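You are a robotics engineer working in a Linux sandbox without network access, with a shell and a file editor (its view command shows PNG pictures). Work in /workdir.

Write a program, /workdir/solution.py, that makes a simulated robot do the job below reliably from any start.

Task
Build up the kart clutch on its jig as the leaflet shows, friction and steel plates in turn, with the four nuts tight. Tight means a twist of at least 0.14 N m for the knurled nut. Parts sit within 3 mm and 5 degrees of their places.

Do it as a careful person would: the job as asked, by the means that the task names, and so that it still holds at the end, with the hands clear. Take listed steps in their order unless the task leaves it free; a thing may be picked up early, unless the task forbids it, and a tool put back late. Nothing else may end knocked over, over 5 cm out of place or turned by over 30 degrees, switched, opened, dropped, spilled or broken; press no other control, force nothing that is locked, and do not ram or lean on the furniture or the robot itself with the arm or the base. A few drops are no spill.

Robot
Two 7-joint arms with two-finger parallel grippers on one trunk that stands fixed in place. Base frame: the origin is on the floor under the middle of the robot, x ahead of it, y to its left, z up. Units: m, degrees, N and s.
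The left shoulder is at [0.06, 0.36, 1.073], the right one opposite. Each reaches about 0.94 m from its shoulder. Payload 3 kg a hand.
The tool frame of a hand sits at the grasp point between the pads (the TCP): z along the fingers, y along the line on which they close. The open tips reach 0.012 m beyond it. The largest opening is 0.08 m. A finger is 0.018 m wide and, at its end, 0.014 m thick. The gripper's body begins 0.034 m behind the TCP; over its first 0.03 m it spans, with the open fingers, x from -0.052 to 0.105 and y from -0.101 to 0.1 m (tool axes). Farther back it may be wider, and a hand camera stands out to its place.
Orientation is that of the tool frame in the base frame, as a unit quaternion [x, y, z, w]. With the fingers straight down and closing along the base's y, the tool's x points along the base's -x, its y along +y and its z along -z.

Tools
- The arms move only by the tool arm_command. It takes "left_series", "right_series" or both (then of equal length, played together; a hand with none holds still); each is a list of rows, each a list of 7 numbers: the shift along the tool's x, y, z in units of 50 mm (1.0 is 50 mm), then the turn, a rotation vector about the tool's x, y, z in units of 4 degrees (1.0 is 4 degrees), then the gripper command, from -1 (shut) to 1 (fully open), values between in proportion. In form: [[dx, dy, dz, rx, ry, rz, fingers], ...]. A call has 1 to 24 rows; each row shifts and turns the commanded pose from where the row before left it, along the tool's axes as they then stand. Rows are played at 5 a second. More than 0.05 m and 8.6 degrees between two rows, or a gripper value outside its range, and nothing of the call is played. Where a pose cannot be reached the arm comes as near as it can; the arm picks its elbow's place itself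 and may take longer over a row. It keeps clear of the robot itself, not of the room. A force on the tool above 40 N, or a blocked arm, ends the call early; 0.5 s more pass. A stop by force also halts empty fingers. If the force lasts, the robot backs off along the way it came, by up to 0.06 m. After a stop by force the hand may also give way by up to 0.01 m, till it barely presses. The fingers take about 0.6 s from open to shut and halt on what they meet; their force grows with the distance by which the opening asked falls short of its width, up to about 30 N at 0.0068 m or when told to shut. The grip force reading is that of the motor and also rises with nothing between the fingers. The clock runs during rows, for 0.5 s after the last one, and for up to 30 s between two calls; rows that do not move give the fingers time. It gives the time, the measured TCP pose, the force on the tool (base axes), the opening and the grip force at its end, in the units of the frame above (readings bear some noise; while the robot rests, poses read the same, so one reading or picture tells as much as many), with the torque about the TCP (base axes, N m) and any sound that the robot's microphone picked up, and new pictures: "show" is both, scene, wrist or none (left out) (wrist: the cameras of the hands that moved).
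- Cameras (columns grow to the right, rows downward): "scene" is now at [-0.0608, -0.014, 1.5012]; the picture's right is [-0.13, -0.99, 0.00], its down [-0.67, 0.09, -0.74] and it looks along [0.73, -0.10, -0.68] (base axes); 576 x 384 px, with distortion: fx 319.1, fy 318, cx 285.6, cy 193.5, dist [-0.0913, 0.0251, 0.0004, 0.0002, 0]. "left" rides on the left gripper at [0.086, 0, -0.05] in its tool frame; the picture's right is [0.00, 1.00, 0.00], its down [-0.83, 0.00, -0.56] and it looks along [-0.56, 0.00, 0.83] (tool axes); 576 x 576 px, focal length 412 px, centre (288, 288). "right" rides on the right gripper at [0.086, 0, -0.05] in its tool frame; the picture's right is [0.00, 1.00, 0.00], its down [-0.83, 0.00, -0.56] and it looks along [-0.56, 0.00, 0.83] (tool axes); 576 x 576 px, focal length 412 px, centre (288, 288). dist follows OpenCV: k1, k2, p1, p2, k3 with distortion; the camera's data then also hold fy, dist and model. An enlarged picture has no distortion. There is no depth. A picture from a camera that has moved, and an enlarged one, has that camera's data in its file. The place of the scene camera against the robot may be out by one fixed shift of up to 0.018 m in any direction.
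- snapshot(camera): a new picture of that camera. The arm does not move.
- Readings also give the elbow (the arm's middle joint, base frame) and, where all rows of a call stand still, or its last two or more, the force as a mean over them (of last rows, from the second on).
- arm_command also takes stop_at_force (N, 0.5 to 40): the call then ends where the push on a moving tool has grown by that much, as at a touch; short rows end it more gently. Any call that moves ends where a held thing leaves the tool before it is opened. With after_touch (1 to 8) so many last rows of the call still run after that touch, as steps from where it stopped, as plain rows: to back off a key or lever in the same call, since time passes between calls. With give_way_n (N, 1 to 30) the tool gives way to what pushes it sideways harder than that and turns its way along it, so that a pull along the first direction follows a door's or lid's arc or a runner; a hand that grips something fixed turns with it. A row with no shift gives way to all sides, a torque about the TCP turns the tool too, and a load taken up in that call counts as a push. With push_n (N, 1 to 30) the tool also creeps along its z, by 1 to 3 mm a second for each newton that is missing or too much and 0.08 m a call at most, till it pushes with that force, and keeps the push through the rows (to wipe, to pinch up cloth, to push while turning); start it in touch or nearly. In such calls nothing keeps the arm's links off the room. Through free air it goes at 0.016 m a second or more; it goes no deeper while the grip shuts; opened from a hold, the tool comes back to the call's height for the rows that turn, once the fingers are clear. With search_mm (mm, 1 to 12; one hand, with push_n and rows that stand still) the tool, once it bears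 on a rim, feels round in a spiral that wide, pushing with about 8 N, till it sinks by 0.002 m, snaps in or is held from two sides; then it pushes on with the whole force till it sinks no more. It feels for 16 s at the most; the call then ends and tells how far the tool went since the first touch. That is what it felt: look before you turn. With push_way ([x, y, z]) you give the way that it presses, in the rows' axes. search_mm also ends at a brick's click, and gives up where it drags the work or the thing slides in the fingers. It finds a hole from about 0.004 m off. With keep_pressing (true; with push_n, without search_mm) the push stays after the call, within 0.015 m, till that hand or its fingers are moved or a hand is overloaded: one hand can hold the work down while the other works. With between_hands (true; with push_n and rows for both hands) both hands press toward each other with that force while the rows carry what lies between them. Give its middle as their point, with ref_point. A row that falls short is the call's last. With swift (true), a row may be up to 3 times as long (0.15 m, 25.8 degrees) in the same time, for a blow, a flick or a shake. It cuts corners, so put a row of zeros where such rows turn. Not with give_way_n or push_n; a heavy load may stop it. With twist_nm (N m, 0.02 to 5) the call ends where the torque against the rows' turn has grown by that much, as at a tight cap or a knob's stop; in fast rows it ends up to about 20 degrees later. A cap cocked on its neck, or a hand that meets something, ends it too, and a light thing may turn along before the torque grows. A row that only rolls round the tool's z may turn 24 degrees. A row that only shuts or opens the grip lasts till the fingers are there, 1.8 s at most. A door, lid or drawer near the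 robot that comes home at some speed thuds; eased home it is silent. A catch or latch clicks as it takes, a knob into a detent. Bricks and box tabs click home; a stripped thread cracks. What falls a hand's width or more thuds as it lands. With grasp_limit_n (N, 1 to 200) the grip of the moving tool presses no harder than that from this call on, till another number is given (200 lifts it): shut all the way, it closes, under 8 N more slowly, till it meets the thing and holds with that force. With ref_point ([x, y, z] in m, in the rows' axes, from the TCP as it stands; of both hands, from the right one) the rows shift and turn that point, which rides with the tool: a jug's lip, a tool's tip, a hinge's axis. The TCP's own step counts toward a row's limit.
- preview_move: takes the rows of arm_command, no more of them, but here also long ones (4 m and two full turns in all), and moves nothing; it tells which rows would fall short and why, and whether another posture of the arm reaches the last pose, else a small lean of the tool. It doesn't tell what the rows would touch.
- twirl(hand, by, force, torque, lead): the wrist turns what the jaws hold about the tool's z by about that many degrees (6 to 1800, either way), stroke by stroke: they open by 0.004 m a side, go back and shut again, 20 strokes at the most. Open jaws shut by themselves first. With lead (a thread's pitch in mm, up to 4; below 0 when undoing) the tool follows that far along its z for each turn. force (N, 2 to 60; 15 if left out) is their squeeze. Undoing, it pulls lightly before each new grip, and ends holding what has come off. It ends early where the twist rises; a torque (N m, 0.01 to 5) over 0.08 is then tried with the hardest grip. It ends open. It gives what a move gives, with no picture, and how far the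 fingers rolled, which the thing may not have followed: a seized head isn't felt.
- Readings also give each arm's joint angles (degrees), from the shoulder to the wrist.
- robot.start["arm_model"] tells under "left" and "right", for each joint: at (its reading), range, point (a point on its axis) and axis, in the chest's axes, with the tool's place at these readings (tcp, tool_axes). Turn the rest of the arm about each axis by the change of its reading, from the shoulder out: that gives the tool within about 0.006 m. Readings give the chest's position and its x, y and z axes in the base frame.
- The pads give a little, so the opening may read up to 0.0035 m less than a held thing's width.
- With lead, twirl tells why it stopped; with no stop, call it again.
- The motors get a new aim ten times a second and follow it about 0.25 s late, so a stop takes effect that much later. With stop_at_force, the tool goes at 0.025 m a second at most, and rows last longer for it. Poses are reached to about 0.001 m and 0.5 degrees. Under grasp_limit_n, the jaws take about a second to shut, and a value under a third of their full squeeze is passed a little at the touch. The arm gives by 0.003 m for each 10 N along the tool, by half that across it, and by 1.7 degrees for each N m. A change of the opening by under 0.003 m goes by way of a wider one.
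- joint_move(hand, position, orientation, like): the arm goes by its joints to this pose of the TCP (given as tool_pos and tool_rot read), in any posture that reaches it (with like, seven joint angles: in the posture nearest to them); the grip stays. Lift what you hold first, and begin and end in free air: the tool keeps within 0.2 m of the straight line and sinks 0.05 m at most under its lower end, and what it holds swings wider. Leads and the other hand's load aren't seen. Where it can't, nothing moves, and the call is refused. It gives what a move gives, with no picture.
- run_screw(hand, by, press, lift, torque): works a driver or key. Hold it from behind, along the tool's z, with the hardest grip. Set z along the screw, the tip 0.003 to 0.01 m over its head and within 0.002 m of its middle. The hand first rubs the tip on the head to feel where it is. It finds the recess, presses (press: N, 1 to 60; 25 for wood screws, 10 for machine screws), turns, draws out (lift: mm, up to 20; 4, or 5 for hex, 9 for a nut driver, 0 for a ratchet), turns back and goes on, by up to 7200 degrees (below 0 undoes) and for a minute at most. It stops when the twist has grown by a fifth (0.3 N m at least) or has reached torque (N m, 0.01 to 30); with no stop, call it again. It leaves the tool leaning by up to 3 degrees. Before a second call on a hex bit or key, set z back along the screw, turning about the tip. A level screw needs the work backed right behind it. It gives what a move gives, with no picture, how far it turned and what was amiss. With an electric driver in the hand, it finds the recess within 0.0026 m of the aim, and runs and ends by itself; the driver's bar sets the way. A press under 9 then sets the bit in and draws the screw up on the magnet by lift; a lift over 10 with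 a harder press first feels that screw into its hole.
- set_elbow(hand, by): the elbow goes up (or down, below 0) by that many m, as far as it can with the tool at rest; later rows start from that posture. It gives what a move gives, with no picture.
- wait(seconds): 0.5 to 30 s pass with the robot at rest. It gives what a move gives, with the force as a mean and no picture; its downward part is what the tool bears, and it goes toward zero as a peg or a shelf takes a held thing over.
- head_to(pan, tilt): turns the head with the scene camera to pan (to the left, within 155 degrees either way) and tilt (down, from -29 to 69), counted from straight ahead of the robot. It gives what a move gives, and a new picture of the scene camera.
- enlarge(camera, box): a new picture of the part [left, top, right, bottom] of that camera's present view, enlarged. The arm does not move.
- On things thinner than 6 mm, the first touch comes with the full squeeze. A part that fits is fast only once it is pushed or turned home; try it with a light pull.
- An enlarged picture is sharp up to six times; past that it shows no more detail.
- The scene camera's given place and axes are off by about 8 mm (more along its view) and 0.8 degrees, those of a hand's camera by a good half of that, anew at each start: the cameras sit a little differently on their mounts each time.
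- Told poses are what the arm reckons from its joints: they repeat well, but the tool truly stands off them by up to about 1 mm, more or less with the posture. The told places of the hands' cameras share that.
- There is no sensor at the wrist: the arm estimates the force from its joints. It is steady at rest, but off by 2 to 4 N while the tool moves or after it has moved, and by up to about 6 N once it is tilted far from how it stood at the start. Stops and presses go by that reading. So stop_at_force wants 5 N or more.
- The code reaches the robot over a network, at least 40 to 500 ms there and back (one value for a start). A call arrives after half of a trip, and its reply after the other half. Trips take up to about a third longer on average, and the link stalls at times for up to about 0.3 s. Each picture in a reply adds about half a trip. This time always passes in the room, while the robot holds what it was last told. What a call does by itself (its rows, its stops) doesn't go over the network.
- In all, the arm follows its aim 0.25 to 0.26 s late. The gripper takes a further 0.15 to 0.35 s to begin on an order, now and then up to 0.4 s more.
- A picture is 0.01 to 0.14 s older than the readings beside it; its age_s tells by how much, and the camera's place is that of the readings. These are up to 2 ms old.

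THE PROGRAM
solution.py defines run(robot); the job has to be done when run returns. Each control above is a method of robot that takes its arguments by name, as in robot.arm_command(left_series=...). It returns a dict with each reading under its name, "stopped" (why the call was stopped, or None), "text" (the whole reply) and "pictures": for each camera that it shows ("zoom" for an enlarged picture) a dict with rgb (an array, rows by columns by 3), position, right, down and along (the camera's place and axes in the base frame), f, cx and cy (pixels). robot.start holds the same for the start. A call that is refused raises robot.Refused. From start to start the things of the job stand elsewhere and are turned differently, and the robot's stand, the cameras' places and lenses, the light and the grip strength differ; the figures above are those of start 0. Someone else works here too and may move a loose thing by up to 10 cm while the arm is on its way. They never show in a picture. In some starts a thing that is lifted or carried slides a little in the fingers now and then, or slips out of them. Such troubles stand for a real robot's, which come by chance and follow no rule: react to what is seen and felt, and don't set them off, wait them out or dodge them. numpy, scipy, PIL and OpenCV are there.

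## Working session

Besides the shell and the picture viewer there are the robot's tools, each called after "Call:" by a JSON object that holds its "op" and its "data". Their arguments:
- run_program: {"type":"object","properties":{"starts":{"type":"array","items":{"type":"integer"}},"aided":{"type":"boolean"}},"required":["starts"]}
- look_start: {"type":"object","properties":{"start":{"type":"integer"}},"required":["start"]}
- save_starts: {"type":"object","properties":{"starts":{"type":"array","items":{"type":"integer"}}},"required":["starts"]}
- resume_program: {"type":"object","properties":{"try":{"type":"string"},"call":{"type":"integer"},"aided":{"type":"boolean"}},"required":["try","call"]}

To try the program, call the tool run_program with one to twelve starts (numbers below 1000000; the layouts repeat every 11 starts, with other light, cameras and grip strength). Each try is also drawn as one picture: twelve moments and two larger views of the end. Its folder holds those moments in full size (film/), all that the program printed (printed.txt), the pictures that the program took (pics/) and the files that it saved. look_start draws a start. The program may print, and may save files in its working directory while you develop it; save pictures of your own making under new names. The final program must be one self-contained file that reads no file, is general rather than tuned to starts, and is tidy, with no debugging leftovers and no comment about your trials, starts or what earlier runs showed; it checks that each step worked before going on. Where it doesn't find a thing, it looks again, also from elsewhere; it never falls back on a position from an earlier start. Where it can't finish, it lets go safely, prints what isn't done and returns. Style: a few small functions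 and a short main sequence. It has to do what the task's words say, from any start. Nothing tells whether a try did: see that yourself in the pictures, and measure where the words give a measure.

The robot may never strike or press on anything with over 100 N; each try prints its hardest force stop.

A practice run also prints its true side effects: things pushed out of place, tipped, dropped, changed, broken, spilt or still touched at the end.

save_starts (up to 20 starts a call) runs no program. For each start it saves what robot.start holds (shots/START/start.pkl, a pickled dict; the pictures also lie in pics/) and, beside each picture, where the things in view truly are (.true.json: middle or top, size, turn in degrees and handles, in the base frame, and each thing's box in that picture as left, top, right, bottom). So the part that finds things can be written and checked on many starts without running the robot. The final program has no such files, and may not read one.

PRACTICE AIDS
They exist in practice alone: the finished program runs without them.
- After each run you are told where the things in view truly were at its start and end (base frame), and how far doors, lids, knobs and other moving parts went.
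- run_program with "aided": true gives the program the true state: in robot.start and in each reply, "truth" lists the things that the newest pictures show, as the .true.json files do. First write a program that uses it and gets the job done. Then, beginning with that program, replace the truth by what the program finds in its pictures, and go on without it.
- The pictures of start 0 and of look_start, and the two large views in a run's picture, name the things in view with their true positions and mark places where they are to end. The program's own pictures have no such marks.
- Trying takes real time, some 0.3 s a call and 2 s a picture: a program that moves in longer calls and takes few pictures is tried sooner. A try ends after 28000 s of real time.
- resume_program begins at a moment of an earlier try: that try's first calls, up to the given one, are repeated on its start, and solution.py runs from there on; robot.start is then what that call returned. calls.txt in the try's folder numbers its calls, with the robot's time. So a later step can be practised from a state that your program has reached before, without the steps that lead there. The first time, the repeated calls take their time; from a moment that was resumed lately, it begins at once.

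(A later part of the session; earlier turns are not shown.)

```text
truly, at the end (base frame, m): clutch basket middle [0.836, -0.17, 0.785], turned -93.0 degrees; clutch hub middle [0.835, -0.17, 0.813], turned -92.0 degrees; friction plate middle [0.836, -0.17, 0.789], turned -92.0 degrees; friction plate middle [0.836, -0.17, 0.794], turned -138.0 degrees; friction plate middle [0.835, -0.17, 0.799], turned -93.0 degrees; pusher middle [0.834, -0.171, 0.803], turned -107.0 degrees; release bearing middle [0.834, -0.171, 0.809], turned -37.0 degrees; pressure plate middle [0.835, -0.17, 0.809], turned -92.0 degrees; clutch spring middle [0.814, -0.188, 0.82], turned -82.0 degrees; clutch spring middle [0.853, -0.189, 0.82], turned -78.0 degrees; clutch spring middle [0.854, -0.151, 0.82], turned -54.0 degrees; clutch spring middle [0.816, -0.151, 0.82], turned -124.0 degrees; knurled nut middle [0.854, -0.191, 0.839], turned -108.0 degrees; knurled nut middle [0.816, -0.15, 0.839], turned -91.0 degrees; knurled nut middle [0.855, -0.152, 0.839], turned -120.0 degrees; knurled nut middle [0.815, -0.189, 0.839], turned -142.0 degrees
.02] [ 1.   0.3 -2.1] 25.2
[511 1081s w2400] stroke 2071 [ 0.24 -0.35 -0.13] [ 1.7 -0.2 -1.2] 25.8
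[513 1087s w2430] stroke 2211 [ 1.34  0.16 -0.34] [ 1.8  0.5 -1.9] 25.5
[515 1092s w2459] stroke 2352 [-0.37 -0.15  0.25] [ 2.   1.4 -1.9] 25.5
[520 1100s w2493] test 2352 [True, True, True] 20.4
[521 1103s w2511] stroke 2476 [ 0.84  0.05 -0.8 ] [ 0.7  0.1 -0.4] 25.2
[523 1110s w2538] stroke 2616 [-0.06 -0.05  0.41] [ 1.3 -0.4 -1.6] 25.5
[527 1113s w2543] seat knurled nut [ 852.94 -190.29  835.1 ] yaw -2.9 tilt 0.3 q 0.69 [-0.06  0.04  0.19] [0.69, 0.69] True T?
[527 1113s w2543]   again clutch basket [ 835.09 -169.67  763.47] yaw -2.5 tilt 0.3 q 0.73 [-0.09 -0.16 -0.01]
[527 1113s w2543]   again clutch hub [ 834.68 -170.05  783.95] yaw -2.9 tilt 0.1 q 0.61 [ 0.1  -0.14 -0.  ]
[527 1113s w2544] CK 19
[527 1113s w2544] PICK knurled nut right lean 0 merit 23.57 yaws 15 42
[530 1120s w2551] hover knurled nut [ 595.4  -155.47  741.11] yaw 15.0 tilt 0.0 q 0.69 [0.18 1.09 0.  ] T[596, -156, 740, 751] y-86.0 t0
[533 1126s w2557] shut 20.7 21.7 [ 0.3   0.07 -0.21] [ 2.   0.6 -1.8]
[536 1131s w2567] in hand knurled nut [ 816.09 -149.5   858.17] yaw 42.0 tilt 1.0 q 0.62 [-0.23  0.36  0.95] [-0.88 -0.25 -0.  ] T[853, -191, 834, 845] y-109.0 t0
[538 1134s w2575] lowered [-0.12 -0.06  0.76] [1.8 1.9 0.5]
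[539 1137s w2593] stroke 122 [ 0.45 -0.67 -2.93] [ 1.4 -0.8 -0.7] 25.5
[541 1146s w2628] stroke 411 [ 0.05 -0.17  0.47] [ 1.1 -0.2 -2.2] 24.9
[543 1154s w2656] stroke 700 [ 0.45  0.63 -0.53] [ 2.6  0.9 -1.7] 25.5
[545 1162s w2687] stroke 988 [ 0.15 -0.27 -0.53] [ 1.3  0.2 -1.5] 25.8
[547 1170s w2718] stroke 1276 [ 0.05 -0.37 -0.83] [ 1.3 -0.2 -1.5] 25.5
[549 1178s w2750] stroke 1565 [-0.55  0.43 -0.83] [ 2.4  0.8 -2.3] 25.8
[551 1187s w2790] stroke 1853 [ 0.15 -0.07 -0.03] [ 0.3 -0.9 -0.5] 25.8
[553 1195s w2833] stroke 2141 [-0.15  0.33 -1.43] [ 2.   0.1 -2.1] 25.5
[555 1203s w2866] stroke 2430 [ 0.25 -0.27  0.08] [ 1.2  0.4 -1.7] 25.2
[560 1211s w2897] test 2430 [True, True, True] 20.7
[561 1216s w2918] stroke 2703 [-0.25 -0.07 -0.61] [ 1.5  0.2 -2.1] 25.5
[565 1220s w2924] seat knurled nut [ 816.06 -149.72  835.09] yaw -2.9 tilt 0.7 q 0.69 [-0.2  -0.09  0.18] [0.69, 0.69] True T?
[565 1220s w2924]   again clutch basket [ 835.31 -169.61  763.46] yaw -2.8 tilt 0.2 q 0.74 [ 0.22  0.05 -0.01]
[565 1220s w2924]   again clutch hub [ 834.62 -169.96  783.94] yaw -2.0 tilt 0.1 q 0.67 [-0.06  0.09 -0.01]
[565 1220s w2924] CK 20
The clutch is built up and its four nuts are tight.

start 14: the program ran to its end; ended at 1451 s after 596 calls; force stops 0; side effects: none; picture: runs/020_start14/film.png
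truly, at the start (base frame, m): bronze sleeve middle [0.862, -0.079, 0.749], turned -98.0 degrees; clutch basket middle [0.856, -0.327, 0.763], turned -121.0 degrees; thrust washer middle [0.723, -0.244, 0.75], turned -79.0 degrees; clutch hub middle [0.86, -0.58, 0.77], turned -75.0 degrees; friction plate middle [0.679, 0.044, 0.754], turned -81.0 degrees; steel plate middle [0.647, -0.386, 0.753], turned -87.0 degrees; friction plate middle [0.653, 0.202, 0.754], turned -81.0 degrees; steel plate middle [0.655, -0.545, 0.753], turned -87.0 degrees; friction plate middle [0.82, 0.239, 0.754], turned -82.0 degrees; pusher middle [0.718, -0.107, 0.758], turned -86.0 degrees; release bearing middle [0.788, -0.074, 0.744], turned -59.0 degrees; pressure plate middle [0.843, 0.08, 0.76], turned -82.0 degrees; clutch spring middle [0.717, -0.173, 0.754], turned -101.0 degrees; clutch spring middle [0.665, -0.127, 0.754], turned -75.0 degrees; clutch spring middle [0.655, -0.216, 0.754], turned -81.0 degrees; clutch spring middle [0.678, -0.168, 0.754], turned -109.0 degrees
truly, at the end (base frame, m): bronze sleeve middle [0.835, -0.17, 0.771], turned -88.0 degrees; clutch basket middle [0.835, -0.171, 0.785], turned -95.0 degrees; clutch hub middle [0.835, -0.17, 0.813], turned -3.0 degrees; friction plate middle [0.835, -0.17, 0.789], turned -94.0 degrees; friction plate middle [0.835, -0.17, 0.794], turned -94.0 degrees; friction plate middle [0.835, -0.171, 0.799], turned -94.0 degrees; pusher middle [0.834, -0.171, 0.803], turned -103.0 degrees; release bearing middle [0.834, -0.171, 0.809], turned -107.0 degrees; pressure plate middle [0.835, -0.17, 0.809], turned -94.0 degrees; clutch spring middle [0.855, -0.152, 0.82], turned -76.0 degrees; clutch spring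 middle [0.814, -0.188, 0.82], turned -78.0 degrees; clutch spring middle [0.853, -0.19, 0.82], turned -65.0 degrees; clutch spring middle [0.816, -0.151, 0.82], turned -98.0 degrees; knurled nut middle [0.815, -0.189, 0.839], turned 173.0 degrees; knurled nut middle [0.853, -0.191, 0.839], turned -131.0 degrees; knurled nut middle [0.816, -0.15, 0.839], turned -109.0 degrees
1] [-0.8  0.3 -0.5] 25.2
[540 1301s w2694] test 2350 [True, True, True] 20.4
[541 1305s w2711] stroke 2464 [ 1.13  0.32 -0.09] [-0.5 -0.7 -1.1] 25.4
[543 1312s w2734] stroke 2604 [0.84 0.73 1.01] [ 0.2 -1.4 -0.5] 25.4
[547 1317s w2740] seat knurled nut [ 852.99 -191.42  833.69] yaw -1.5 tilt 0.5 q 0.67 [ 0.02  0.14 -0.22] [0.67, 0.67] True T?
[547 1317s w2740]   again clutch basket [ 834.12 -170.92  762.32] yaw -3.6 tilt 0.1 q 0.71 [-0.24 -0.31  0.03]
[547 1317s w2741]   again clutch hub [ 834.09 -171.67  782.75] yaw -1.5 tilt 0.2 q 0.49 [ 0.05 -0.05  0.  ]
[547 1317s w2741] CK 19
[547 1317s w2741] PICK knurled nut right lean 0 merit 23.79 yaws 15 44
[550 1324s w2750] hover knurled nut [ 598.9  -150.27  740.11] yaw 15.0 tilt 0.0 q 0.76 [ 0.46 -0.01  0.  ] T?
[553 1331s w2756] shut 20.4 38.8 [-0.    0.17 -0.11] [-1. -1.  0.]
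[556 1336s w2765] in hand knurled nut [ 815.49 -151.46  856.29] yaw 43.6 tilt 0.5 q 0.67 [-0.02  0.06  0.28] [-0.25  0.04  0.  ] T?
[557 1339s w2769] line up [-0.32  0.67 -0.02]
[559 1342s w2773] line up [-0.52  0.47  0.38]
[562 1346s w2782] lowered [ 0.38 -0.13  3.08] [-0.7 -0.7  0. ]
[565 1349s w2790] in hand knurled nut [ 815.38 -151.67  856.38] yaw 43.7 tilt 0.5 q 0.66 [-0.05  0.09 -0.31] [-0.45  0.24 -0.  ] T?
[567 1353s w2799] lowered [-0.01  0.47 -0.32] [-0.9 -0.6  0.9]
[568 1356s w2815] stroke 125 [ 0.2  -0.12  0.26] [-1.   0.  -1.5] 25.2
[570 1365s w2848] stroke 413 [-0.1   0.18 -0.84] [ 0.1 -0.9 -0.9] 25.9
[572 1374s w2880] stroke 701 [ 0.   -0.52 -0.64] [ 0.5 -1.4  0.3] 25.4
[574 1382s w2909] stroke 990 [ 0.1  -0.22 -1.13] [ 0.  -0.8 -0.6] 25.2
[576 1391s w2935] stroke 1279 [ 0.5   0.28 -0.33] [-1.1 -1.2  0.2] 25.4
[578 1400s w2964] stroke 1568 [-0.6   0.18 -0.43] [-0.4 -0.2 -0.9] 25.2
[580 1409s w2990] stroke 1857 [ 0.3  -0.32  0.07] [-0.6  0.3 -0.5] 25.7
[582 1418s w3016] stroke 2147 [-0.3   0.48 -0.31] [-0.5 -0.7 -0.5] 25.9
[584 1426s w3046] stroke 2435 [-0.1  -0.22 -0.61] [ 0.4 -0.7 -1.6] 25.4
[589 1436s w3076] test 2435 [True, True, True] 20.4
[590 1440s w3092] stroke 2712 [0.8  1.18 0.29] [-0.4 -0.4  0.6] 25.9
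[594 1445s w3097] seat knurled nut [ 815.97 -151.48  832.84] yaw -1.5 tilt 1.1 q 0.70 [ 0.83  0.26 -1.07] [0.4, 0.7] True T?
[594 1445s w3097]   again clutch basket [ 834.4  -170.89  762.33] yaw -4.4 tilt 0.1 q 0.73 [0.28 0.03 0.01]
[594 1445s w3097]   again clutch hub [ 834.18 -171.36  782.74] yaw -2.6 tilt 0.3 q 0.62 [ 0.1   0.32 -0.  ]
[594 1445s w3097] CK 20
The clutch is built up and its four nuts are tight.

start 15: the program ran to its end; ended at 627 s after 205 calls; force stops 0; side effects: none; picture: runs/020_start15/film.png
truly, at the start (base frame, m): bronze sleeve middle [0.727, -0.073, 0.749], turned -102.0 degrees; clutch basket middle [0.847, -0.317, 0.763], turned -107.0 degrees; thrust washer middle [0.72, -0.24, 0.75], turned -90.0 degrees; clutch hub middle [0.832, -0.515, 0.77], turned -59.0 degrees; friction plate middle [0.722, 0.057, 0.754], turned -81.0 degrees; steel plate middle [0.664, -0.374, 0.753], turned -87.0 degrees; friction plate middle [0.697, 0.215, 0.754], turned -81.0 degrees; steel plate middle [0.671, -0.534, 0.753], turned -87.0 degrees; friction plate middle [0.881, 0.205, 0.754], turned -91.0 degrees; pusher middle [0.735, -0.133, 0.758], turned -86.0 degrees; release bearing middle [0.713, -0.185, 0.744], turned -92.0 degrees; pressure plate middle [0.879, 0.045, 0.76], turned -91.0 degrees; clutch spring middle [0.677, -0.08, 0.754], turned -81.0 degrees; clutch spring middle [0.671, -0.152, 0.754], turned -67.0 degrees; clutch spring middle [0.651, -0.19, 0.754], turned -80.0 degrees; clutch spring middle [0.658, -0.253, 0.754], turned -82.0 degrees
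truly, at the end (base frame, m): bronze sleeve middle [0.835, -0.17, 0.771], turned -132.0 degrees; clutch basket middle [0.835, -0.17, 0.785], turned -90.0 degrees; thrust washer middle [0.69, -0.23, 0.747], turned -73.0 degrees; clutch hub middle [0.832, -0.515, 0.77], turned -59.0 degrees; friction plate middle [0.722, 0.057, 0.754], turned -81.0 degrees; steel plate middle [0.664, -0.374, 0.753], turned -87.0 degrees; friction plate middle [0.697, 0.215, 0.754], turned -81.0 degrees; steel plate middle [0.671, -0.534, 0.753], turned -87.0 degrees; friction plate middle [0.881, 0.205, 0.754], turned -91.0 degrees; pusher middle [0.735, -0.133, 0.758], turned -86.0 degrees; release bearing middle [0.713, -0.185, 0.744], turned -92.0 degrees; pressure plate middle [0.879, 0.045, 0.76], turned -91.0 degrees; clutch spring middle [0.677, -0.08, 0.754], turned -81.0 degrees; clutch spring middle [0.671, -0.152, 0.754], turned -67.0 degrees; clutch spring middle [0.651, -0.19, 0.754], turned -80.0 degrees; clutch spring middle [0.658, -0.253, 0.754], turned -82.0 degrees
.27  0.55] [ 1.   1.8 -0.5]
Looking again, as the fingers missed the thrust washer.
[174 507s w995] SETBACK
[178 512s w1001] seat thrust washer [ 834.94 -169.88  780.07] yaw 0.0 tilt 0.2 q 0.25 [ 0.03 -0.15 -0.1 ] [0.25, 0.32] False T[690, -230, 739, 755] y-73.0 t17
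[180 516s w1005] seat thrust washer [ 835.16 -169.85  785.62] yaw 0.0 tilt 0.4 q 0.32 [ 0.25 -0.12  5.45] [0.23, 0.32] True T[690, -230, 739, 755] y-73.0 t17
[186 528s w1049] survey 20 [('washer', 688, -229, 0.88), (' plate', 671, -533, 0.71), (' plate', 879, 46, 0.7), (' plate', 663, -374, 0.69), (' plate', 722, 58, 0.65), ('ed nut', 601, -275, 0.79), (' plate', 697, 216, 0.63), ('ed nut', 591, -47, 0.77), ('ch hub', 831, -514, 0.62), ('earing', 711, -185, 0.73), ('ed nut', 597, -179, 0.71), ('spring', 658, -253, 0.69), (' plate', 881, 205, 0.54), ('ed nut', 611, -125, 0.68), ('spring', 671, -151, 0.64), ('spring', 651, -190, 0.64), ('spring', 677, -79, 0.63), ('pusher', 735, -133, 0.61)]
[186 528s w1049] PICK thrust washer right lean 10 merit 11.58 yaws 0 15
[188 562s w1072] hover thrust washer [ 685.78 -229.56  749.17] yaw -0.0 tilt 0.0 q 0.49 [-2.11 -0.56 -0.  ] T[690, -230, 739, 755] y-73.0 t17
[191 570s w1079] shut 0.0 31.2 [ 0.33 -0.34 -0.55] [ 1.  -0.4 -0.4]
Looking again, as the fingers missed the thrust washer.
[192 572s w1080] SETBACK
[196 577s w1086] seat thrust washer [ 834.98 -169.83  780.13] yaw 0.0 tilt 0.3 q 0.25 [ 0.06 -0.1  -0.04] [0.25, 0.31] False T[690, -230, 739, 755] y-73.0 t17
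[198 580s w1090] seat thrust washer [ 835.09 -169.72  785.83] yaw 0.0 tilt 0.5 q 0.31 [0.18 0.01 5.67] [0.22, 0.31] True T[690, -230, 739, 755] y-73.0 t17
[204 592s w1138] survey 20 [('washer', 688, -229, 0.89), (' plate', 671, -534, 0.71), (' plate', 663, -374, 0.69), (' plate', 879, 46, 0.69), (' plate', 722, 58, 0.65), ('ed nut', 601, -276, 0.79), (' plate', 697, 216, 0.62), ('ed nut', 591, -47, 0.77), ('ch hub', 831, -514, 0.61), ('earing', 712, -185, 0.73), ('ed nut', 597, -179, 0.69), (' plate', 881, 206, 0.54), ('ed nut', 611, -125, 0.67), ('spring', 651, -190, 0.67), ('spring', 658, -253, 0.66), ('spring', 671, -152, 0.62), ('spring', 676, -80, 0.6), ('pusher', 735, -133, 0.58)]
Stopped, as the thrust washer could not be built in. Not done: thrust washer, clutch hub, friction plate, steel plate, friction plate, steel plate, friction plate, pusher, release bearing, pressure plate, clutch spring, clutch spring, clutch spring, clutch spring, knurled nut, knurled nut, knurled nut, knurled nut

start 16: the program ran to its end; ended at 1249 s after 575 calls; force stops 0; side effects: none; picture: runs/020_start16/film.png
truly, at the start (base frame, m): bronze sleeve middle [0.708, -0.049, 0.749], turned -74.0 degrees; clutch basket middle [0.856, -0.36, 0.763], turned -64.0 degrees; thrust washer middle [0.727, -0.249, 0.75], turned -98.0 degrees; clutch hub middle [0.817, -0.551, 0.77], turned -112.0 degrees; friction plate middle [0.677, 0.073, 0.754], turned -92.0 degrees; steel plate middle [0.639, -0.39, 0.753], turned -90.0 degrees; friction plate middle [0.683, 0.233, 0.754], turned -92.0 degrees; steel plate middle [0.639, -0.55, 0.753], turned -90.0 degrees; friction plate middle [0.833, 0.134, 0.754], turned -80.0 degrees; pusher middle [0.716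, -0.12, 0.758], turned -76.0 degrees; release bearing middle [0.739, -0.185, 0.744], turned -94.0 degrees; pressure plate middle [0.862, -0.023, 0.76], turned -80.0 degrees; clutch spring middle [0.652, -0.032, 0.754], turned -96.0 degrees; clutch spring middle [0.662, -0.12, 0.754], turned -91.0 degrees; clutch spring middle [0.752, -0.074, 0.754], turned -88.0 degrees; clutch spring middle [0.725, -0.372, 0.754], turned -116.0 degrees
truly, at the end (base frame, m): clutch basket middle [0.835, -0.17, 0.785], turned -48.0 degrees; clutch hub middle [0.835, -0.17, 0.813], turned -92.0 degrees; friction plate middle [0.835, -0.17, 0.789], turned -93.0 degrees; friction plate middle [0.835, -0.17, 0.794], turned -93.0 degrees; friction plate middle [0.835, -0.17, 0.799], turned -93.0 degrees; pusher middle [0.835, -0.17, 0.803], turned -93.0 degrees; release bearing middle [0.835, -0.17, 0.809], turned -112.0 degrees; pressure plate middle [0.834, -0.17, 0.809], turned -92.0 degrees; clutch spring middle [0.854, -0.152, 0.82], turned -85.0 degrees; clutch spring middle [0.816, -0.151, 0.82], turned -96.0 degrees; clutch spring middle [0.815, -0.188, 0.82], turned -31.0 degrees; clutch spring middle [0.853, -0.189, 0.82], turned -77.0 degrees; knurled nut middle [0.815, -0.189, 0.839], turned -176.0 degrees; knurled nut middle [0.855, -0.152, 0.839], turned -90.0 degrees; knurled nut middle [0.816, -0.15, 0.839], turned -128.0 degrees; knurled nut middle [0.854, -0.19, 0.839], turned -119.0 degrees
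-0.59 -0.24] [-0.9 -1.4 -0.1] 25.3
[517 1111s w2408] stroke 2286 [ 0.05 -0.29 -0.22] [-2.6 -1.2  1.6] 25.6
[522 1118s w2442] test 2286 [True, True, True] 20.5
[523 1121s w2457] stroke 2409 [-0.24  0.51 -0.32] [-1.1 -2.3  1.2] 25.9
[525 1127s w2478] stroke 2546 [ 0.55 -0.39  0.78] [-3.2 -0.7  2.8] 25.6
[529 1131s w2484] seat knurled nut [ 853.77 -190.68  834.27] yaw -2.4 tilt 0.4 q 0.66 [ 0.17  0.12 -0.07] [0.66, 0.66] True T?
[529 1131s w2484]   again clutch basket [ 835.76 -170.05  762.86] yaw -4.0 tilt 0.1 q 0.74 [ 0.22  0.08 -0.01]
[529 1131s w2484]   again clutch hub [ 835.29 -170.45  783.15] yaw -3.2 tilt 0.1 q 0.64 [ 0.31  0.11 -0.  ]
[529 1131s w2484] CK 19
[529 1131s w2485] PICK knurled nut right lean 0 merit 23.46 yaws 30 42
[532 1138s w2491] hover knurled nut [652.02 -82.82 740.54] yaw 30.0 tilt 0.0 q 0.71 [-0.08  0.15  0.  ] T[815, -189, 834, 845] y-177.0 t0
[533 1140s w2494] line up [ 0.18  0.72 -0.24]
[535 1143s w2496] line up [ 0.58 -1.08  0.46]
[539 1148s w2502] shut 20.2 38.0 [ 0.18 -0.08  0.46] [-2.5 -0.6  1.4]
[542 1152s w2510] in hand knurled nut [ 817.34 -149.16  856.85] yaw 41.8 tilt 0.7 q 0.63 [ 0.16 -0.14 -0.59] [0.14 0.76 0.  ] T[815, -189, 834, 845] y-177.0 t0
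[543 1154s w2513] line up [-0.24 -0.96 -0.79]
[546 1158s w2520] lowered [-0.44  0.34 -0.99] [-0.8  1.5 -0.5]
[547 1161s w2535] stroke 122 [-0.03  0.32  1.39] [-1.4 -2.3  0.3] 25.0
[549 1169s w2562] stroke 411 [-0.13 -0.28 -0.11] [-2.7 -2.9  1.5] 25.3
[551 1177s w2592] stroke 700 [-0.13 -0.38 -0.71] [-2.  -1.7  1.2] 25.3
[553 1185s w2620] stroke 989 [-0.03  0.12 -0.3 ] [-2.  -1.2 -0.3] 25.9
[555 1194s w2654] stroke 1278 [ 0.17  0.22 -0.6 ] [-1.3  0.1 -0.1] 25.3
[557 1202s w2687] stroke 1566 [-0.03 -0.28 -0.7 ] [-3.7  0.1 -1.2] 25.3
[559 1210s w2724] stroke 1855 [-0.13  0.32 -0.04] [-1.  -0.7 -0.4] 25.3
[561 1218s w2764] stroke 2145 [-0.33  0.12  0.16] [-2.6 -1.8  0.7] 25.6
[563 1227s w2806] stroke 2433 [ 0.57 -0.68 -0.44] [-4.5 -1.5  0. ] 25.9
[568 1236s w2844] test 2433 [True, True, True] 20.2
[569 1240s w2865] stroke 2701 [0.07 0.62 0.16] [-2.3 -0.5  0.3] 25.0
[573 1243s w2876] seat knurled nut [ 816.57 -150.02  834.72] yaw -3.2 tilt 0.5 q 0.65 [-0.4  -0.07  0.38] [0.65, 0.65] True T?
[573 1243s w2876]   again clutch basket [ 835.63 -170.1   762.86] yaw -3.2 tilt 0.1 q 0.75 [-0.13 -0.05  0.01]
[573 1243s w2876]   again clutch hub [ 835.17 -170.61  783.15] yaw -2.1 tilt 0.1 q 0.66 [-0.12 -0.15  0.  ]
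[573 1243s w2876] CK 20
The clutch is built up and its four nuts are tight.

start 17: the program crashed; ended at 196 s after 101 calls; force stops 0; side effects: none; picture: runs/020_start17/film.png
truly, at the start (base frame, m): bronze sleeve middle [0.749, -0.043, 0.749], turned -124.0 degrees; clutch basket middle [0.864, -0.356, 0.763], turned -72.0 degrees; thrust washer middle [0.735, -0.31, 0.75], turned -95.0 degrees; clutch hub middle [0.839, -0.536, 0.77], turned -98.0 degrees; friction plate middle [0.644, 0.044, 0.754], turned -94.0 degrees; steel plate middle [0.637, -0.357, 0.753], turned -89.0 degrees; friction plate middle [0.655, 0.204, 0.754], turned -94.0 degrees; steel plate middle [0.64, -0.517, 0.753], turned -89.0 degrees; friction plate middle [0.843, 0.177, 0.754], turned -90.0 degrees; pusher middle [0.725, -0.129, 0.758], turned -87.0 degrees; release bearing middle [0.728, -0.238, 0.744], turned -103.0 degrees; pressure plate middle [0.842, 0.017, 0.76], turned -90.0 degrees; clutch spring middle [0.681, -0.087, 0.754], turned -85.0 degrees; clutch spring middle [0.68, -0.133, 0.754], turned -58.0 degrees; clutch spring middle [0.781, -0.091, 0.754], turned -74.0 degrees; clutch spring middle [0.675, -0.247, 0.754], turned -113.0 degrees
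truly, at the end (base frame, m): bronze sleeve middle [0.835, -0.17, 0.771], turned -141.0 degrees; clutch basket middle [0.834, -0.171, 0.785], turned -45.0 degrees; thrust washer middle [0.738, -0.309, 0.75], turned -103.0 degrees; clutch hub middle [0.839, -0.536, 0.77], turned -98.0 degrees; friction plate middle [0.644, 0.044, 0.754], turned -94.0 degrees; steel plate middle [0.637, -0.357, 0.753], turned -89.0 degrees; friction plate middle [0.655, 0.204, 0.754], turned -94.0 degrees; steel plate middle [0.64, -0.517, 0.753], turned -89.0 degrees; friction plate middle [0.843, 0.177, 0.754], turned -90.0 degrees; pusher middle [0.725, -0.129, 0.758], turned -87.0 degrees; release bearing middle [0.728, -0.238, 0.744], turned -103.0 degrees; pressure plate middle [0.842, 0.017, 0.76], turned -90.0 degrees; clutch spring middle [0.681, -0.087, 0.754], turned -85.0 degrees; clutch spring middle [0.68, -0.133, 0.754], turned -58.0 degrees; clutch spring middle [0.715, -0.071, 0.754], turned -59.0 degrees; clutch spring middle [0.675, -0.247, 0.754], turned -113.0 degrees
0.26] [0.61, 0.62] True T[834, -171, 762, 809] y-45.0 t0
[81 160s w512] CK 2
[81 160s w512] PICK thrust washer right lean 7 merit 20.82 yaws 0 15
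[83 163s w517] hover thrust washer [ 736.08 -310.25  750.24] yaw -0.0 tilt 0.0 q 0.68 [-0.64  2.12  0.  ] T[735, -310, 749, 752] y-95.0 t0
[86 172s w527] shut 34.3 23.7 [-0.59  0.45  0.95] [-0.5  0.4  1.3]
[89 176s w534] in hand thrust washer [ 836.58 -170.52  822.03] yaw 14.7 tilt 0.9 q 0.66 [0.05 0.09 1.29] [-0.56  0.73 -0.  ] T[838, -170, 819, 823] y-88.0 t0
[91 181s w542] lowered [ 0.22  0.55 10.82] [ 0.7  0.  -1.2]
[94 184s w549] in hand thrust washer [ 835.97 -170.19  819.56] yaw 14.8 tilt 9.3 q 0.40 [-0.02  0.07 -0.99] [-2.42  8.76  0.02] T[837, -170, 813, 827] y-88.0 t15
Looking again, as the thrust washer sits badly in the fingers.
[99 196s w565] SETBACK
Stopped, as 1.0025000000000004 is not a number from -1 to 1. Not done: thrust washer, clutch hub, friction plate, steel plate, friction plate, steel plate, friction plate, pusher, release bearing, pressure plate, clutch spring, clutch spring, clutch spring, clutch spring, knurled nut, knurled nut, knurled nut, knurled nut
Traceback (most recent call last):
  File "solution.py", line 1235, in run
    bench.park(bench.right)
    ~~~~~~~~~~^^^^^^^^^^^^^
  File "solution.py", line 694, in park
    self.travel(arm, tool_pose((480, 480 * arm.sign, self.z + 300), 0), below=70)
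    ~~~~~~~~~~~^^^^^^^^^^^^^^^^^^^^^^^^^^^^^^^^^^^^^^^^^^^^^^^^^^^^^^^^^^^^^^^^^^
  File "solution.py", line 688, in travel
    arm.move(raised(here, high - here[2, 3]), 150)
    ~~~~~~~~^^^^^^^^^^^^^^^^^^^^^^^^^^^^^^^^^^^^^^
  File "solution.py", line 618, in move
    stopped = self.play(self.path(goal, speed) + [goal] * settle, **options)
  File "solution.py", line 608, in play
    self.reply = self.robot.arm_command(**{f"{self.side}_series": rows[first:first + 24]}, **options)
                 ~~~~~~~~~~~~~~~~~~~~~~^^^^^^^^^^^^^^^^^^^^^^^^^^^^^^^^^^^^^^^^^^^^^^^^^^^^^^^^^^^^^^
  File "solution.py", line 1268, in g
    r=f(**k)
Refused: 1.0025000000000004 is not a number from -1 to 1

start 18: the program ran to its end; ended at 597 s after 208 calls; force stops 0; side effects: none; picture: runs/020_start18/film.png
truly, at the start (base frame, m): bronze sleeve middle [0.747, -0.079, 0.749], turned -84.0 degrees; clutch basket middle [0.889, -0.363, 0.763], turned -103.0 degrees; thrust washer middle [0.72, -0.292, 0.75], turned -113.0 degrees; clutch hub middle [0.878, -0.526, 0.77], turned -112.0 degrees; friction plate middle [0.656, 0.051, 0.754], turned -95.0 degrees; steel plate middle [0.66, -0.415, 0.753], turned -67.0 degrees; friction plate middle [0.669, 0.211, 0.754], turned -95.0 degrees; steel plate middle [0.722, -0.563, 0.753], turned -67.0 degrees; friction plate middle [0.827, 0.142, 0.754], turned -84.0 degrees; pusher middle [0.724, -0.141, 0.758], turned -94.0 degrees; release bearing middle [0.747, -0.194, 0.744], turned -57.0 degrees; pressure plate middle [0.844, -0.017, 0.76], turned -84.0 degrees; clutch spring middle [0.679, -0.07, 0.754], turned -75.0 degrees; clutch spring middle [0.675, -0.13, 0.754], turned -70.0 degrees; clutch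 spring middle [0.663, -0.2, 0.754], turned -89.0 degrees; clutch spring middle [0.667, -0.271, 0.754], turned -109.0 degrees
truly, at the end (base frame, m): bronze sleeve middle [0.835, -0.171, 0.771], turned -69.0 degrees; clutch basket middle [0.836, -0.171, 0.785], turned -46.0 degrees; thrust washer middle [0.744, -0.212, 0.741], turned 177.0 degrees; clutch hub middle [0.878, -0.526, 0.77], turned -112.0 degrees; friction plate middle [0.656, 0.051, 0.754], turned -95.0 degrees; steel plate middle [0.66, -0.415, 0.753], turned -67.0 degrees; friction plate middle [0.669, 0.211, 0.754], turned -95.0 degrees; steel plate middle [0.722, -0.563, 0.753], turned -67.0 degrees; friction plate middle [0.827, 0.142, 0.754], turned -84.0 degrees; release bearing middle [0.694, -0.23, 0.744], turned -57.0 degrees; pressure plate middle [0.844, -0.017, 0.76], turned -84.0 degrees; clutch spring middle [0.679, -0.07, 0.754], turned -75.0 degrees; clutch spring middle [0.675, -0.13, 0.754], turned -70.0 degrees; clutch spring middle [0.663, -0.2, 0.754], turned -89.0 degrees; clutch spring middle [0.667, -0.271, 0.754], turned -109.0 degrees; knurled nut middle [0.631, -0.078, 0.745], turned -86.0 degrees
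1.09 -0.2 ] [ 0.2 -0.7 -0.7]
Looking again, as the fingers missed the thrust washer.
[177 483s w1019] SETBACK
[181 488s w1024] seat thrust washer [ 834.98 -170.37  786.4 ] yaw -0.1 tilt 0.2 q 0.32 [0.07 0.49 4.5 ] [0.24, 0.32] False T[744, -212, 740, 743] y177.0 t0
[183 491s w1028] seat thrust washer [ 834.91 -170.78  782.  ] yaw -0.1 tilt 0.2 q 0.25 [-0.    0.07  0.09] [0.25, 0.32] False T[744, -212, 740, 743] y177.0 t0
[189 501s w1081] survey 20 [(' plate', 660, -415, 0.72), (' plate', 656, 52, 0.71), (' plate', 669, 211, 0.68), (' plate', 844, -16, 0.66), (' plate', 721, -562, 0.65), ('ed nut', 604, -132, 0.79), ('ch hub', 878, -526, 0.63), ('ed nut', 613, -204, 0.76), ('ed nut', 627, -293, 0.74), (' plate', 828, 143, 0.57), ('ed nut', 632, -78, 0.71), ('washer', 739, -211, 0.71), ('earing', 694, -230, 0.7), ('spring', 675, -130, 0.68), ('spring', 667, -271, 0.67), ('spring', 679, -70, 0.66), ('spring', 663, -200, 0.65), ('pusher', 724, -140, 0.63)]
[189 501s w1081] PICK thrust washer right lean 18 merit 17.11 yaws 15 75
[191 534s w1105] hover thrust washer [ 736.87 -214.55  750.9 ] yaw 15.0 tilt 0.0 q 0.56 [-1.97 -4.01 -0.  ] T[744, -212, 740, 743] y177.0 t0
[194 543s w1112] shut 0.0 25.2 [-0.2  -0.27  0.2 ] [1.8 0.9 0.2]
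Looking again, as the fingers missed the thrust washer.
[195 544s w1114] SETBACK
[199 549s w1120] seat thrust washer [ 835.01 -170.34  785.87] yaw -0.1 tilt 0.2 q 0.33 [0.1  0.52 3.97] [0.24, 0.33] False T[744, -212, 740, 743] y177.0 t0
[201 553s w1125] seat thrust washer [ 834.83 -170.77  781.91] yaw -0.1 tilt 0.2 q 0.25 [-0.08  0.09  0.01] [0.25, 0.32] False T[744, -212, 740, 743] y177.0 t0
[207 562s w1170] survey 20 [(' plate', 660, -415, 0.72), (' plate', 656, 52, 0.71), (' plate', 670, 211, 0.69), (' plate', 844, -16, 0.67), (' plate', 722, -563, 0.66), ('ch hub', 878, -526, 0.64), ('ed nut', 604, -133, 0.79), ('ed nut', 613, -204, 0.77), ('ed nut', 627, -293, 0.74), (' plate', 828, 143, 0.58), ('ed nut', 632, -78, 0.72), ('washer', 739, -212, 0.72), ('earing', 694, -231, 0.7), ('spring', 668, -271, 0.69), ('spring', 675, -130, 0.68), ('spring', 679, -70, 0.68), ('spring', 663, -200, 0.67), ('pusher', 724, -141, 0.61)]
Stopped, as the thrust washer could not be built in. Not done: thrust washer, clutch hub, friction plate, steel plate, friction plate, steel plate, friction plate, pusher, release bearing, pressure plate, clutch spring, clutch spring, clutch spring, clutch spring, knurled nut, knurled nut, knurled nut, knurled nut

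start 19: the program ran to its end; ended at 1785 s after 726 calls; force stops 0; side effects: none; picture: runs/020_start19/film.png
truly, at the start (base frame, m): bronze sleeve middle [0.722, -0.087, 0.749], turned -82.0 degrees; clutch basket middle [0.835, -0.337, 0.763], turned -108.0 degrees; thrust washer middle [0.718, -0.25, 0.75], turned -95.0 degrees; clutch hub middle [0.832, -0.507, 0.77], turned -64.0 degrees; friction plate middle [0.665, 0.014, 0.754], turned -87.0 degrees; steel plate middle [0.677, -0.424, 0.753], turned -90.0 degrees; friction plate middle [0.657, 0.174, 0.754], turned -87.0 degrees; steel plate middle [0.676, -0.584, 0.753], turned -90.0 degrees; friction plate middle [0.828, 0.167, 0.754], turned -92.0 degrees; pusher middle [0.735, -0.135, 0.758], turned -85.0 degrees; release bearing middle [0.709, -0.183, 0.744], turned -87.0 degrees; pressure plate middle [0.822, 0.007, 0.76], turned -92.0 degrees; clutch spring middle [0.672, -0.107, 0.754], turned -93.0 degrees; clutch spring middle [0.661, -0.15, 0.754], turned -90.0 degrees; clutch spring middle [0.671, -0.208, 0.754], turned -94.0 degrees; clutch spring middle [0.7, -0.308, 0.754], turned -104.0 degrees
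truly, at the end (base frame, m): bronze sleeve middle [0.835, -0.17, 0.771], turned -142.0 degrees; clutch basket middle [0.834, -0.17, 0.785], turned -93.0 degrees; clutch hub middle [0.835, -0.17, 0.813], turned -3.0 degrees; friction plate middle [0.834, -0.17, 0.789], turned -94.0 degrees; friction plate middle [0.834, -0.17, 0.794], turned -94.0 degrees; friction plate middle [0.834, -0.17, 0.799], turned -94.0 degrees; pressure plate middle [0.835, -0.17, 0.809], turned -93.0 degrees; clutch spring middle [0.815, -0.188, 0.82], turned -73.0 degrees; clutch spring middle [0.853, -0.19, 0.82], turned -65.0 degrees; clutch spring middle [0.855, -0.151, 0.82], turned -66.0 degrees; clutch spring middle [0.817, -0.151, 0.82], turned -135.0 degrees; knurled nut middle [0.834, -0.194, 0.816], turned -158.0 degrees; knurled nut middle [0.853, -0.191, 0.839], turned -77.0 degrees; knurled nut middle [0.815, -0.189, 0.839], turned -108.0 degrees; knurled nut middle [0.855, -0.152, 0.839], turned -100.0 degrees; plate rest middle [0.677, -0.504, 0.746], turned -90.0 degrees
 tilt 0.0 q 0.27 [ 5.67 -0.84  0.  ] T[834, -194, 803, 830] y-158.0 t90
Looking again, as the knurled nut is not where it was.
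[661 1624s w4140] SETBACK
[666 1636s w4152] seat knurled nut [ 815.37 -151.06  833.99] yaw 0.1 tilt 0.1 q 0.27 [-0.03 -0.06 -0.39] [0.27, 0.32] False T?
[668 1640s w4157] seat knurled nut [ 815.33 -150.99  834.44] yaw 0.1 tilt 0.1 q 0.22 [-0.06  0.01  0.06] [0.22, 0.27] False T[834, -194, 803, 830] y-158.0 t90
[674 1652s w4173] survey 20 [('ed nut', 737, -142, 0.4)]
[674 1652s w4174] PICK knurled nut right lean -21 merit 17.96 yaws -165 15
[678 1666s w4187] hover knurled nut [ 743.56 -142.69  740.58] yaw -165.0 tilt 0.0 q 0.27 [ 6.42 -1.03  0.  ] T[834, -194, 803, 830] y-158.0 t90
Looking again, as the knurled nut is not where it was.
[678 1666s w4187] SETBACK
[683 1678s w4200] seat knurled nut [ 815.16 -150.41  832.92] yaw 0.1 tilt 1.0 q 0.31 [-0.23  0.59 -1.46] [0.23, 0.31] False T?
[685 1682s w4204] seat knurled nut [ 815.32 -151.    834.45] yaw 0.1 tilt 0.2 q 0.24 [-0.08  0.01  0.07] [0.24, 0.25] False T[834, -194, 803, 830] y-158.0 t90
[691 1694s w4220] survey 20 [('ed nut', 736, -131, 0.36)]
[691 1694s w4222] PICK knurled nut right lean -21 merit 18.96 yaws -165 15
[695 1709s w4235] hover knurled nut [ 738.55 -129.29  740.58] yaw -165.0 tilt 0.0 q 0.27 [ 2.15  1.58 -0.  ] T[834, -194, 803, 830] y-158.0 t90
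Looking again, as the knurled nut is not where it was.
[695 1709s w4235] SETBACK
[700 1720s w4246] seat knurled nut [ 815.12 -150.35  833.05] yaw 0.1 tilt 1.1 q 0.33 [-0.28  0.65 -1.33] [0.23, 0.33] False T?
[702 1724s w4250] seat knurled nut [ 815.36 -151.    834.14] yaw 0.1 tilt 0.1 q 0.20 [-0.03  0.   -0.24] [0.2, 0.26] False T[834, -194, 803, 830] y-158.0 t90
[708 1736s w4265] survey 20 [('ed nut', 737, -141, 0.42)]
[708 1736s w4266] PICK knurled nut right lean -21 merit 18.79 yaws -165 15
[712 1750s w4278] hover knurled nut [ 743.49 -142.72  740.58] yaw -165.0 tilt 0.0 q 0.26 [ 6.33 -1.93 -0.  ] T[834, -194, 803, 830] y-158.0 t90
Looking again, as the knurled nut is not where it was.
[712 1750s w4278] SETBACK
[717 1762s w4289] seat knurled nut [ 815.26 -150.36  833.01] yaw 0.1 tilt 1.0 q 0.32 [-0.14  0.65 -1.37] [0.23, 0.32] False T?
[719 1766s w4293] seat knurled nut [ 815.34 -151.01  834.05] yaw 0.1 tilt 0.1 q 0.25 [-0.06 -0.   -0.33] [0.25, 0.27] False T[834, -194, 803, 830] y-158.0 t90
[725 1777s w4307] survey 20 [('ed nut', 737, -141, 0.41)]
Stopped, as the knurled nut could not be built in. Not done: knurled nut

start 20: the program ran to its end; ended at 1740 s after 714 calls; force stops 0; side effects: none; picture: runs/020_start20/film.png
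truly, at the start (base frame, m): bronze sleeve middle [0.755, -0.089, 0.749], turned -96.0 degrees; clutch basket middle [0.811, -0.394, 0.763], turned -86.0 degrees; thrust washer middle [0.724, -0.258, 0.75], turned -87.0 degrees; clutch hub middle [0.819, -0.534, 0.77], turned -91.0 degrees; friction plate middle [0.67, 0.019, 0.754], turned -88.0 degrees; steel plate middle [0.651, -0.384, 0.753], turned -93.0 degrees; friction plate middle [0.665, 0.179, 0.754], turned -88.0 degrees; steel plate middle [0.643, -0.544, 0.753], turned -93.0 degrees; friction plate middle [0.826, 0.167, 0.754], turned -78.0 degrees; pusher middle [0.725, -0.142, 0.758], turned -90.0 degrees; release bearing middle [0.751, -0.192, 0.744], turned -92.0 degrees; pressure plate middle [0.861, 0.011, 0.76], turned -78.0 degrees; clutch spring middle [0.653, -0.101, 0.754], turned -113.0 degrees; clutch spring middle [0.792, -0.267, 0.754], turned -100.0 degrees; clutch spring middle [0.671, -0.167, 0.754], turned -110.0 degrees; clutch spring middle [0.652, -0.27, 0.754], turned -82.0 degrees
truly, at the end (base frame, m): clutch basket middle [0.835, -0.17, 0.785], turned -92.0 degrees; clutch hub middle [0.835, -0.17, 0.813], turned -3.0 degrees; friction plate middle [0.835, -0.17, 0.789], turned -93.0 degrees; friction plate middle [0.834, -0.17, 0.794], turned -93.0 degrees; friction plate middle [0.835, -0.17, 0.799], turned -92.0 degrees; release bearing middle [0.834, -0.17, 0.809], turned -95.0 degrees; pressure plate middle [0.835, -0.17, 0.809], turned -93.0 degrees; clutch spring middle [0.817, -0.151, 0.82], turned -168.0 degrees; clutch spring middle [0.815, -0.188, 0.82], turned -109.0 degrees; clutch spring middle [0.855, -0.152, 0.82], turned -83.0 degrees; clutch spring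 middle [0.854, -0.19, 0.82], turned -59.0 degrees; knurled nut middle [0.815, -0.189, 0.839], turned -150.0 degrees; knurled nut middle [0.829, -0.203, 0.811], turned -167.0 degrees; knurled nut middle [0.853, -0.19, 0.839], turned -57.0 degrees; knurled nut middle [0.855, -0.152, 0.839], turned -100.0 degrees; plate rest middle [0.647, -0.464, 0.746], turned -93.0 degrees
 PICK knurled nut right lean -35 merit 5.74 yaws 150 -60
[627 1526s w3726] hover knurled nut [843.59 -48.29 740.48] yaw 150.0 tilt 0.0 q 0.28 [-1.67  0.03 -0.  ] T?
Looking again, as the knurled nut is not where it was.
[627 1526s w3726] SETBACK
[631 1535s w3735] seat knurled nut [ 816.56 -151.09  834.  ] yaw -0.5 tilt 0.1 q 0.28 [-0.    0.07 -0.28] [0.28, 0.33] False T?
[633 1540s w3740] seat knurled nut [ 816.49 -151.14  834.18] yaw -0.5 tilt 0.1 q 0.22 [-0.07  0.03 -0.1 ] [0.22, 0.29] False T?
[639 1551s w3755] survey 20 [('ed nut', 994, -205, 0.57)]
Looking again, as the knurled nut is out of reach.
[639 1551s w3758] SETBACK
[642 1562s w3767] seat knurled nut [ 816.51 -151.06  833.98] yaw -0.5 tilt 0.1 q 0.29 [-0.05  0.11 -0.3 ] [0.29, 0.34] False T?
[644 1566s w3771] seat knurled nut [ 816.47 -151.16  833.74] yaw -0.5 tilt 0.1 q 0.31 [-0.09  0.   -0.53] [0.31, 0.31] False T?
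[650 1577s w3787] survey 19 []
[656 1592s w3804] survey 20 [('ed nut', 830, 221, 0.33)]
[657 1601s w3811] PICK knurled nut left lean 7 merit 20.17 yaws 15 -30
[660 1607s w3817] hover knurled nut [828.38 222.12 740.48] yaw 15.0 tilt 0.0 q 0.25 [-1.21  1.12  0.  ] T?
Looking again, as the knurled nut is not where it was.
[662 1613s w3821] SETBACK
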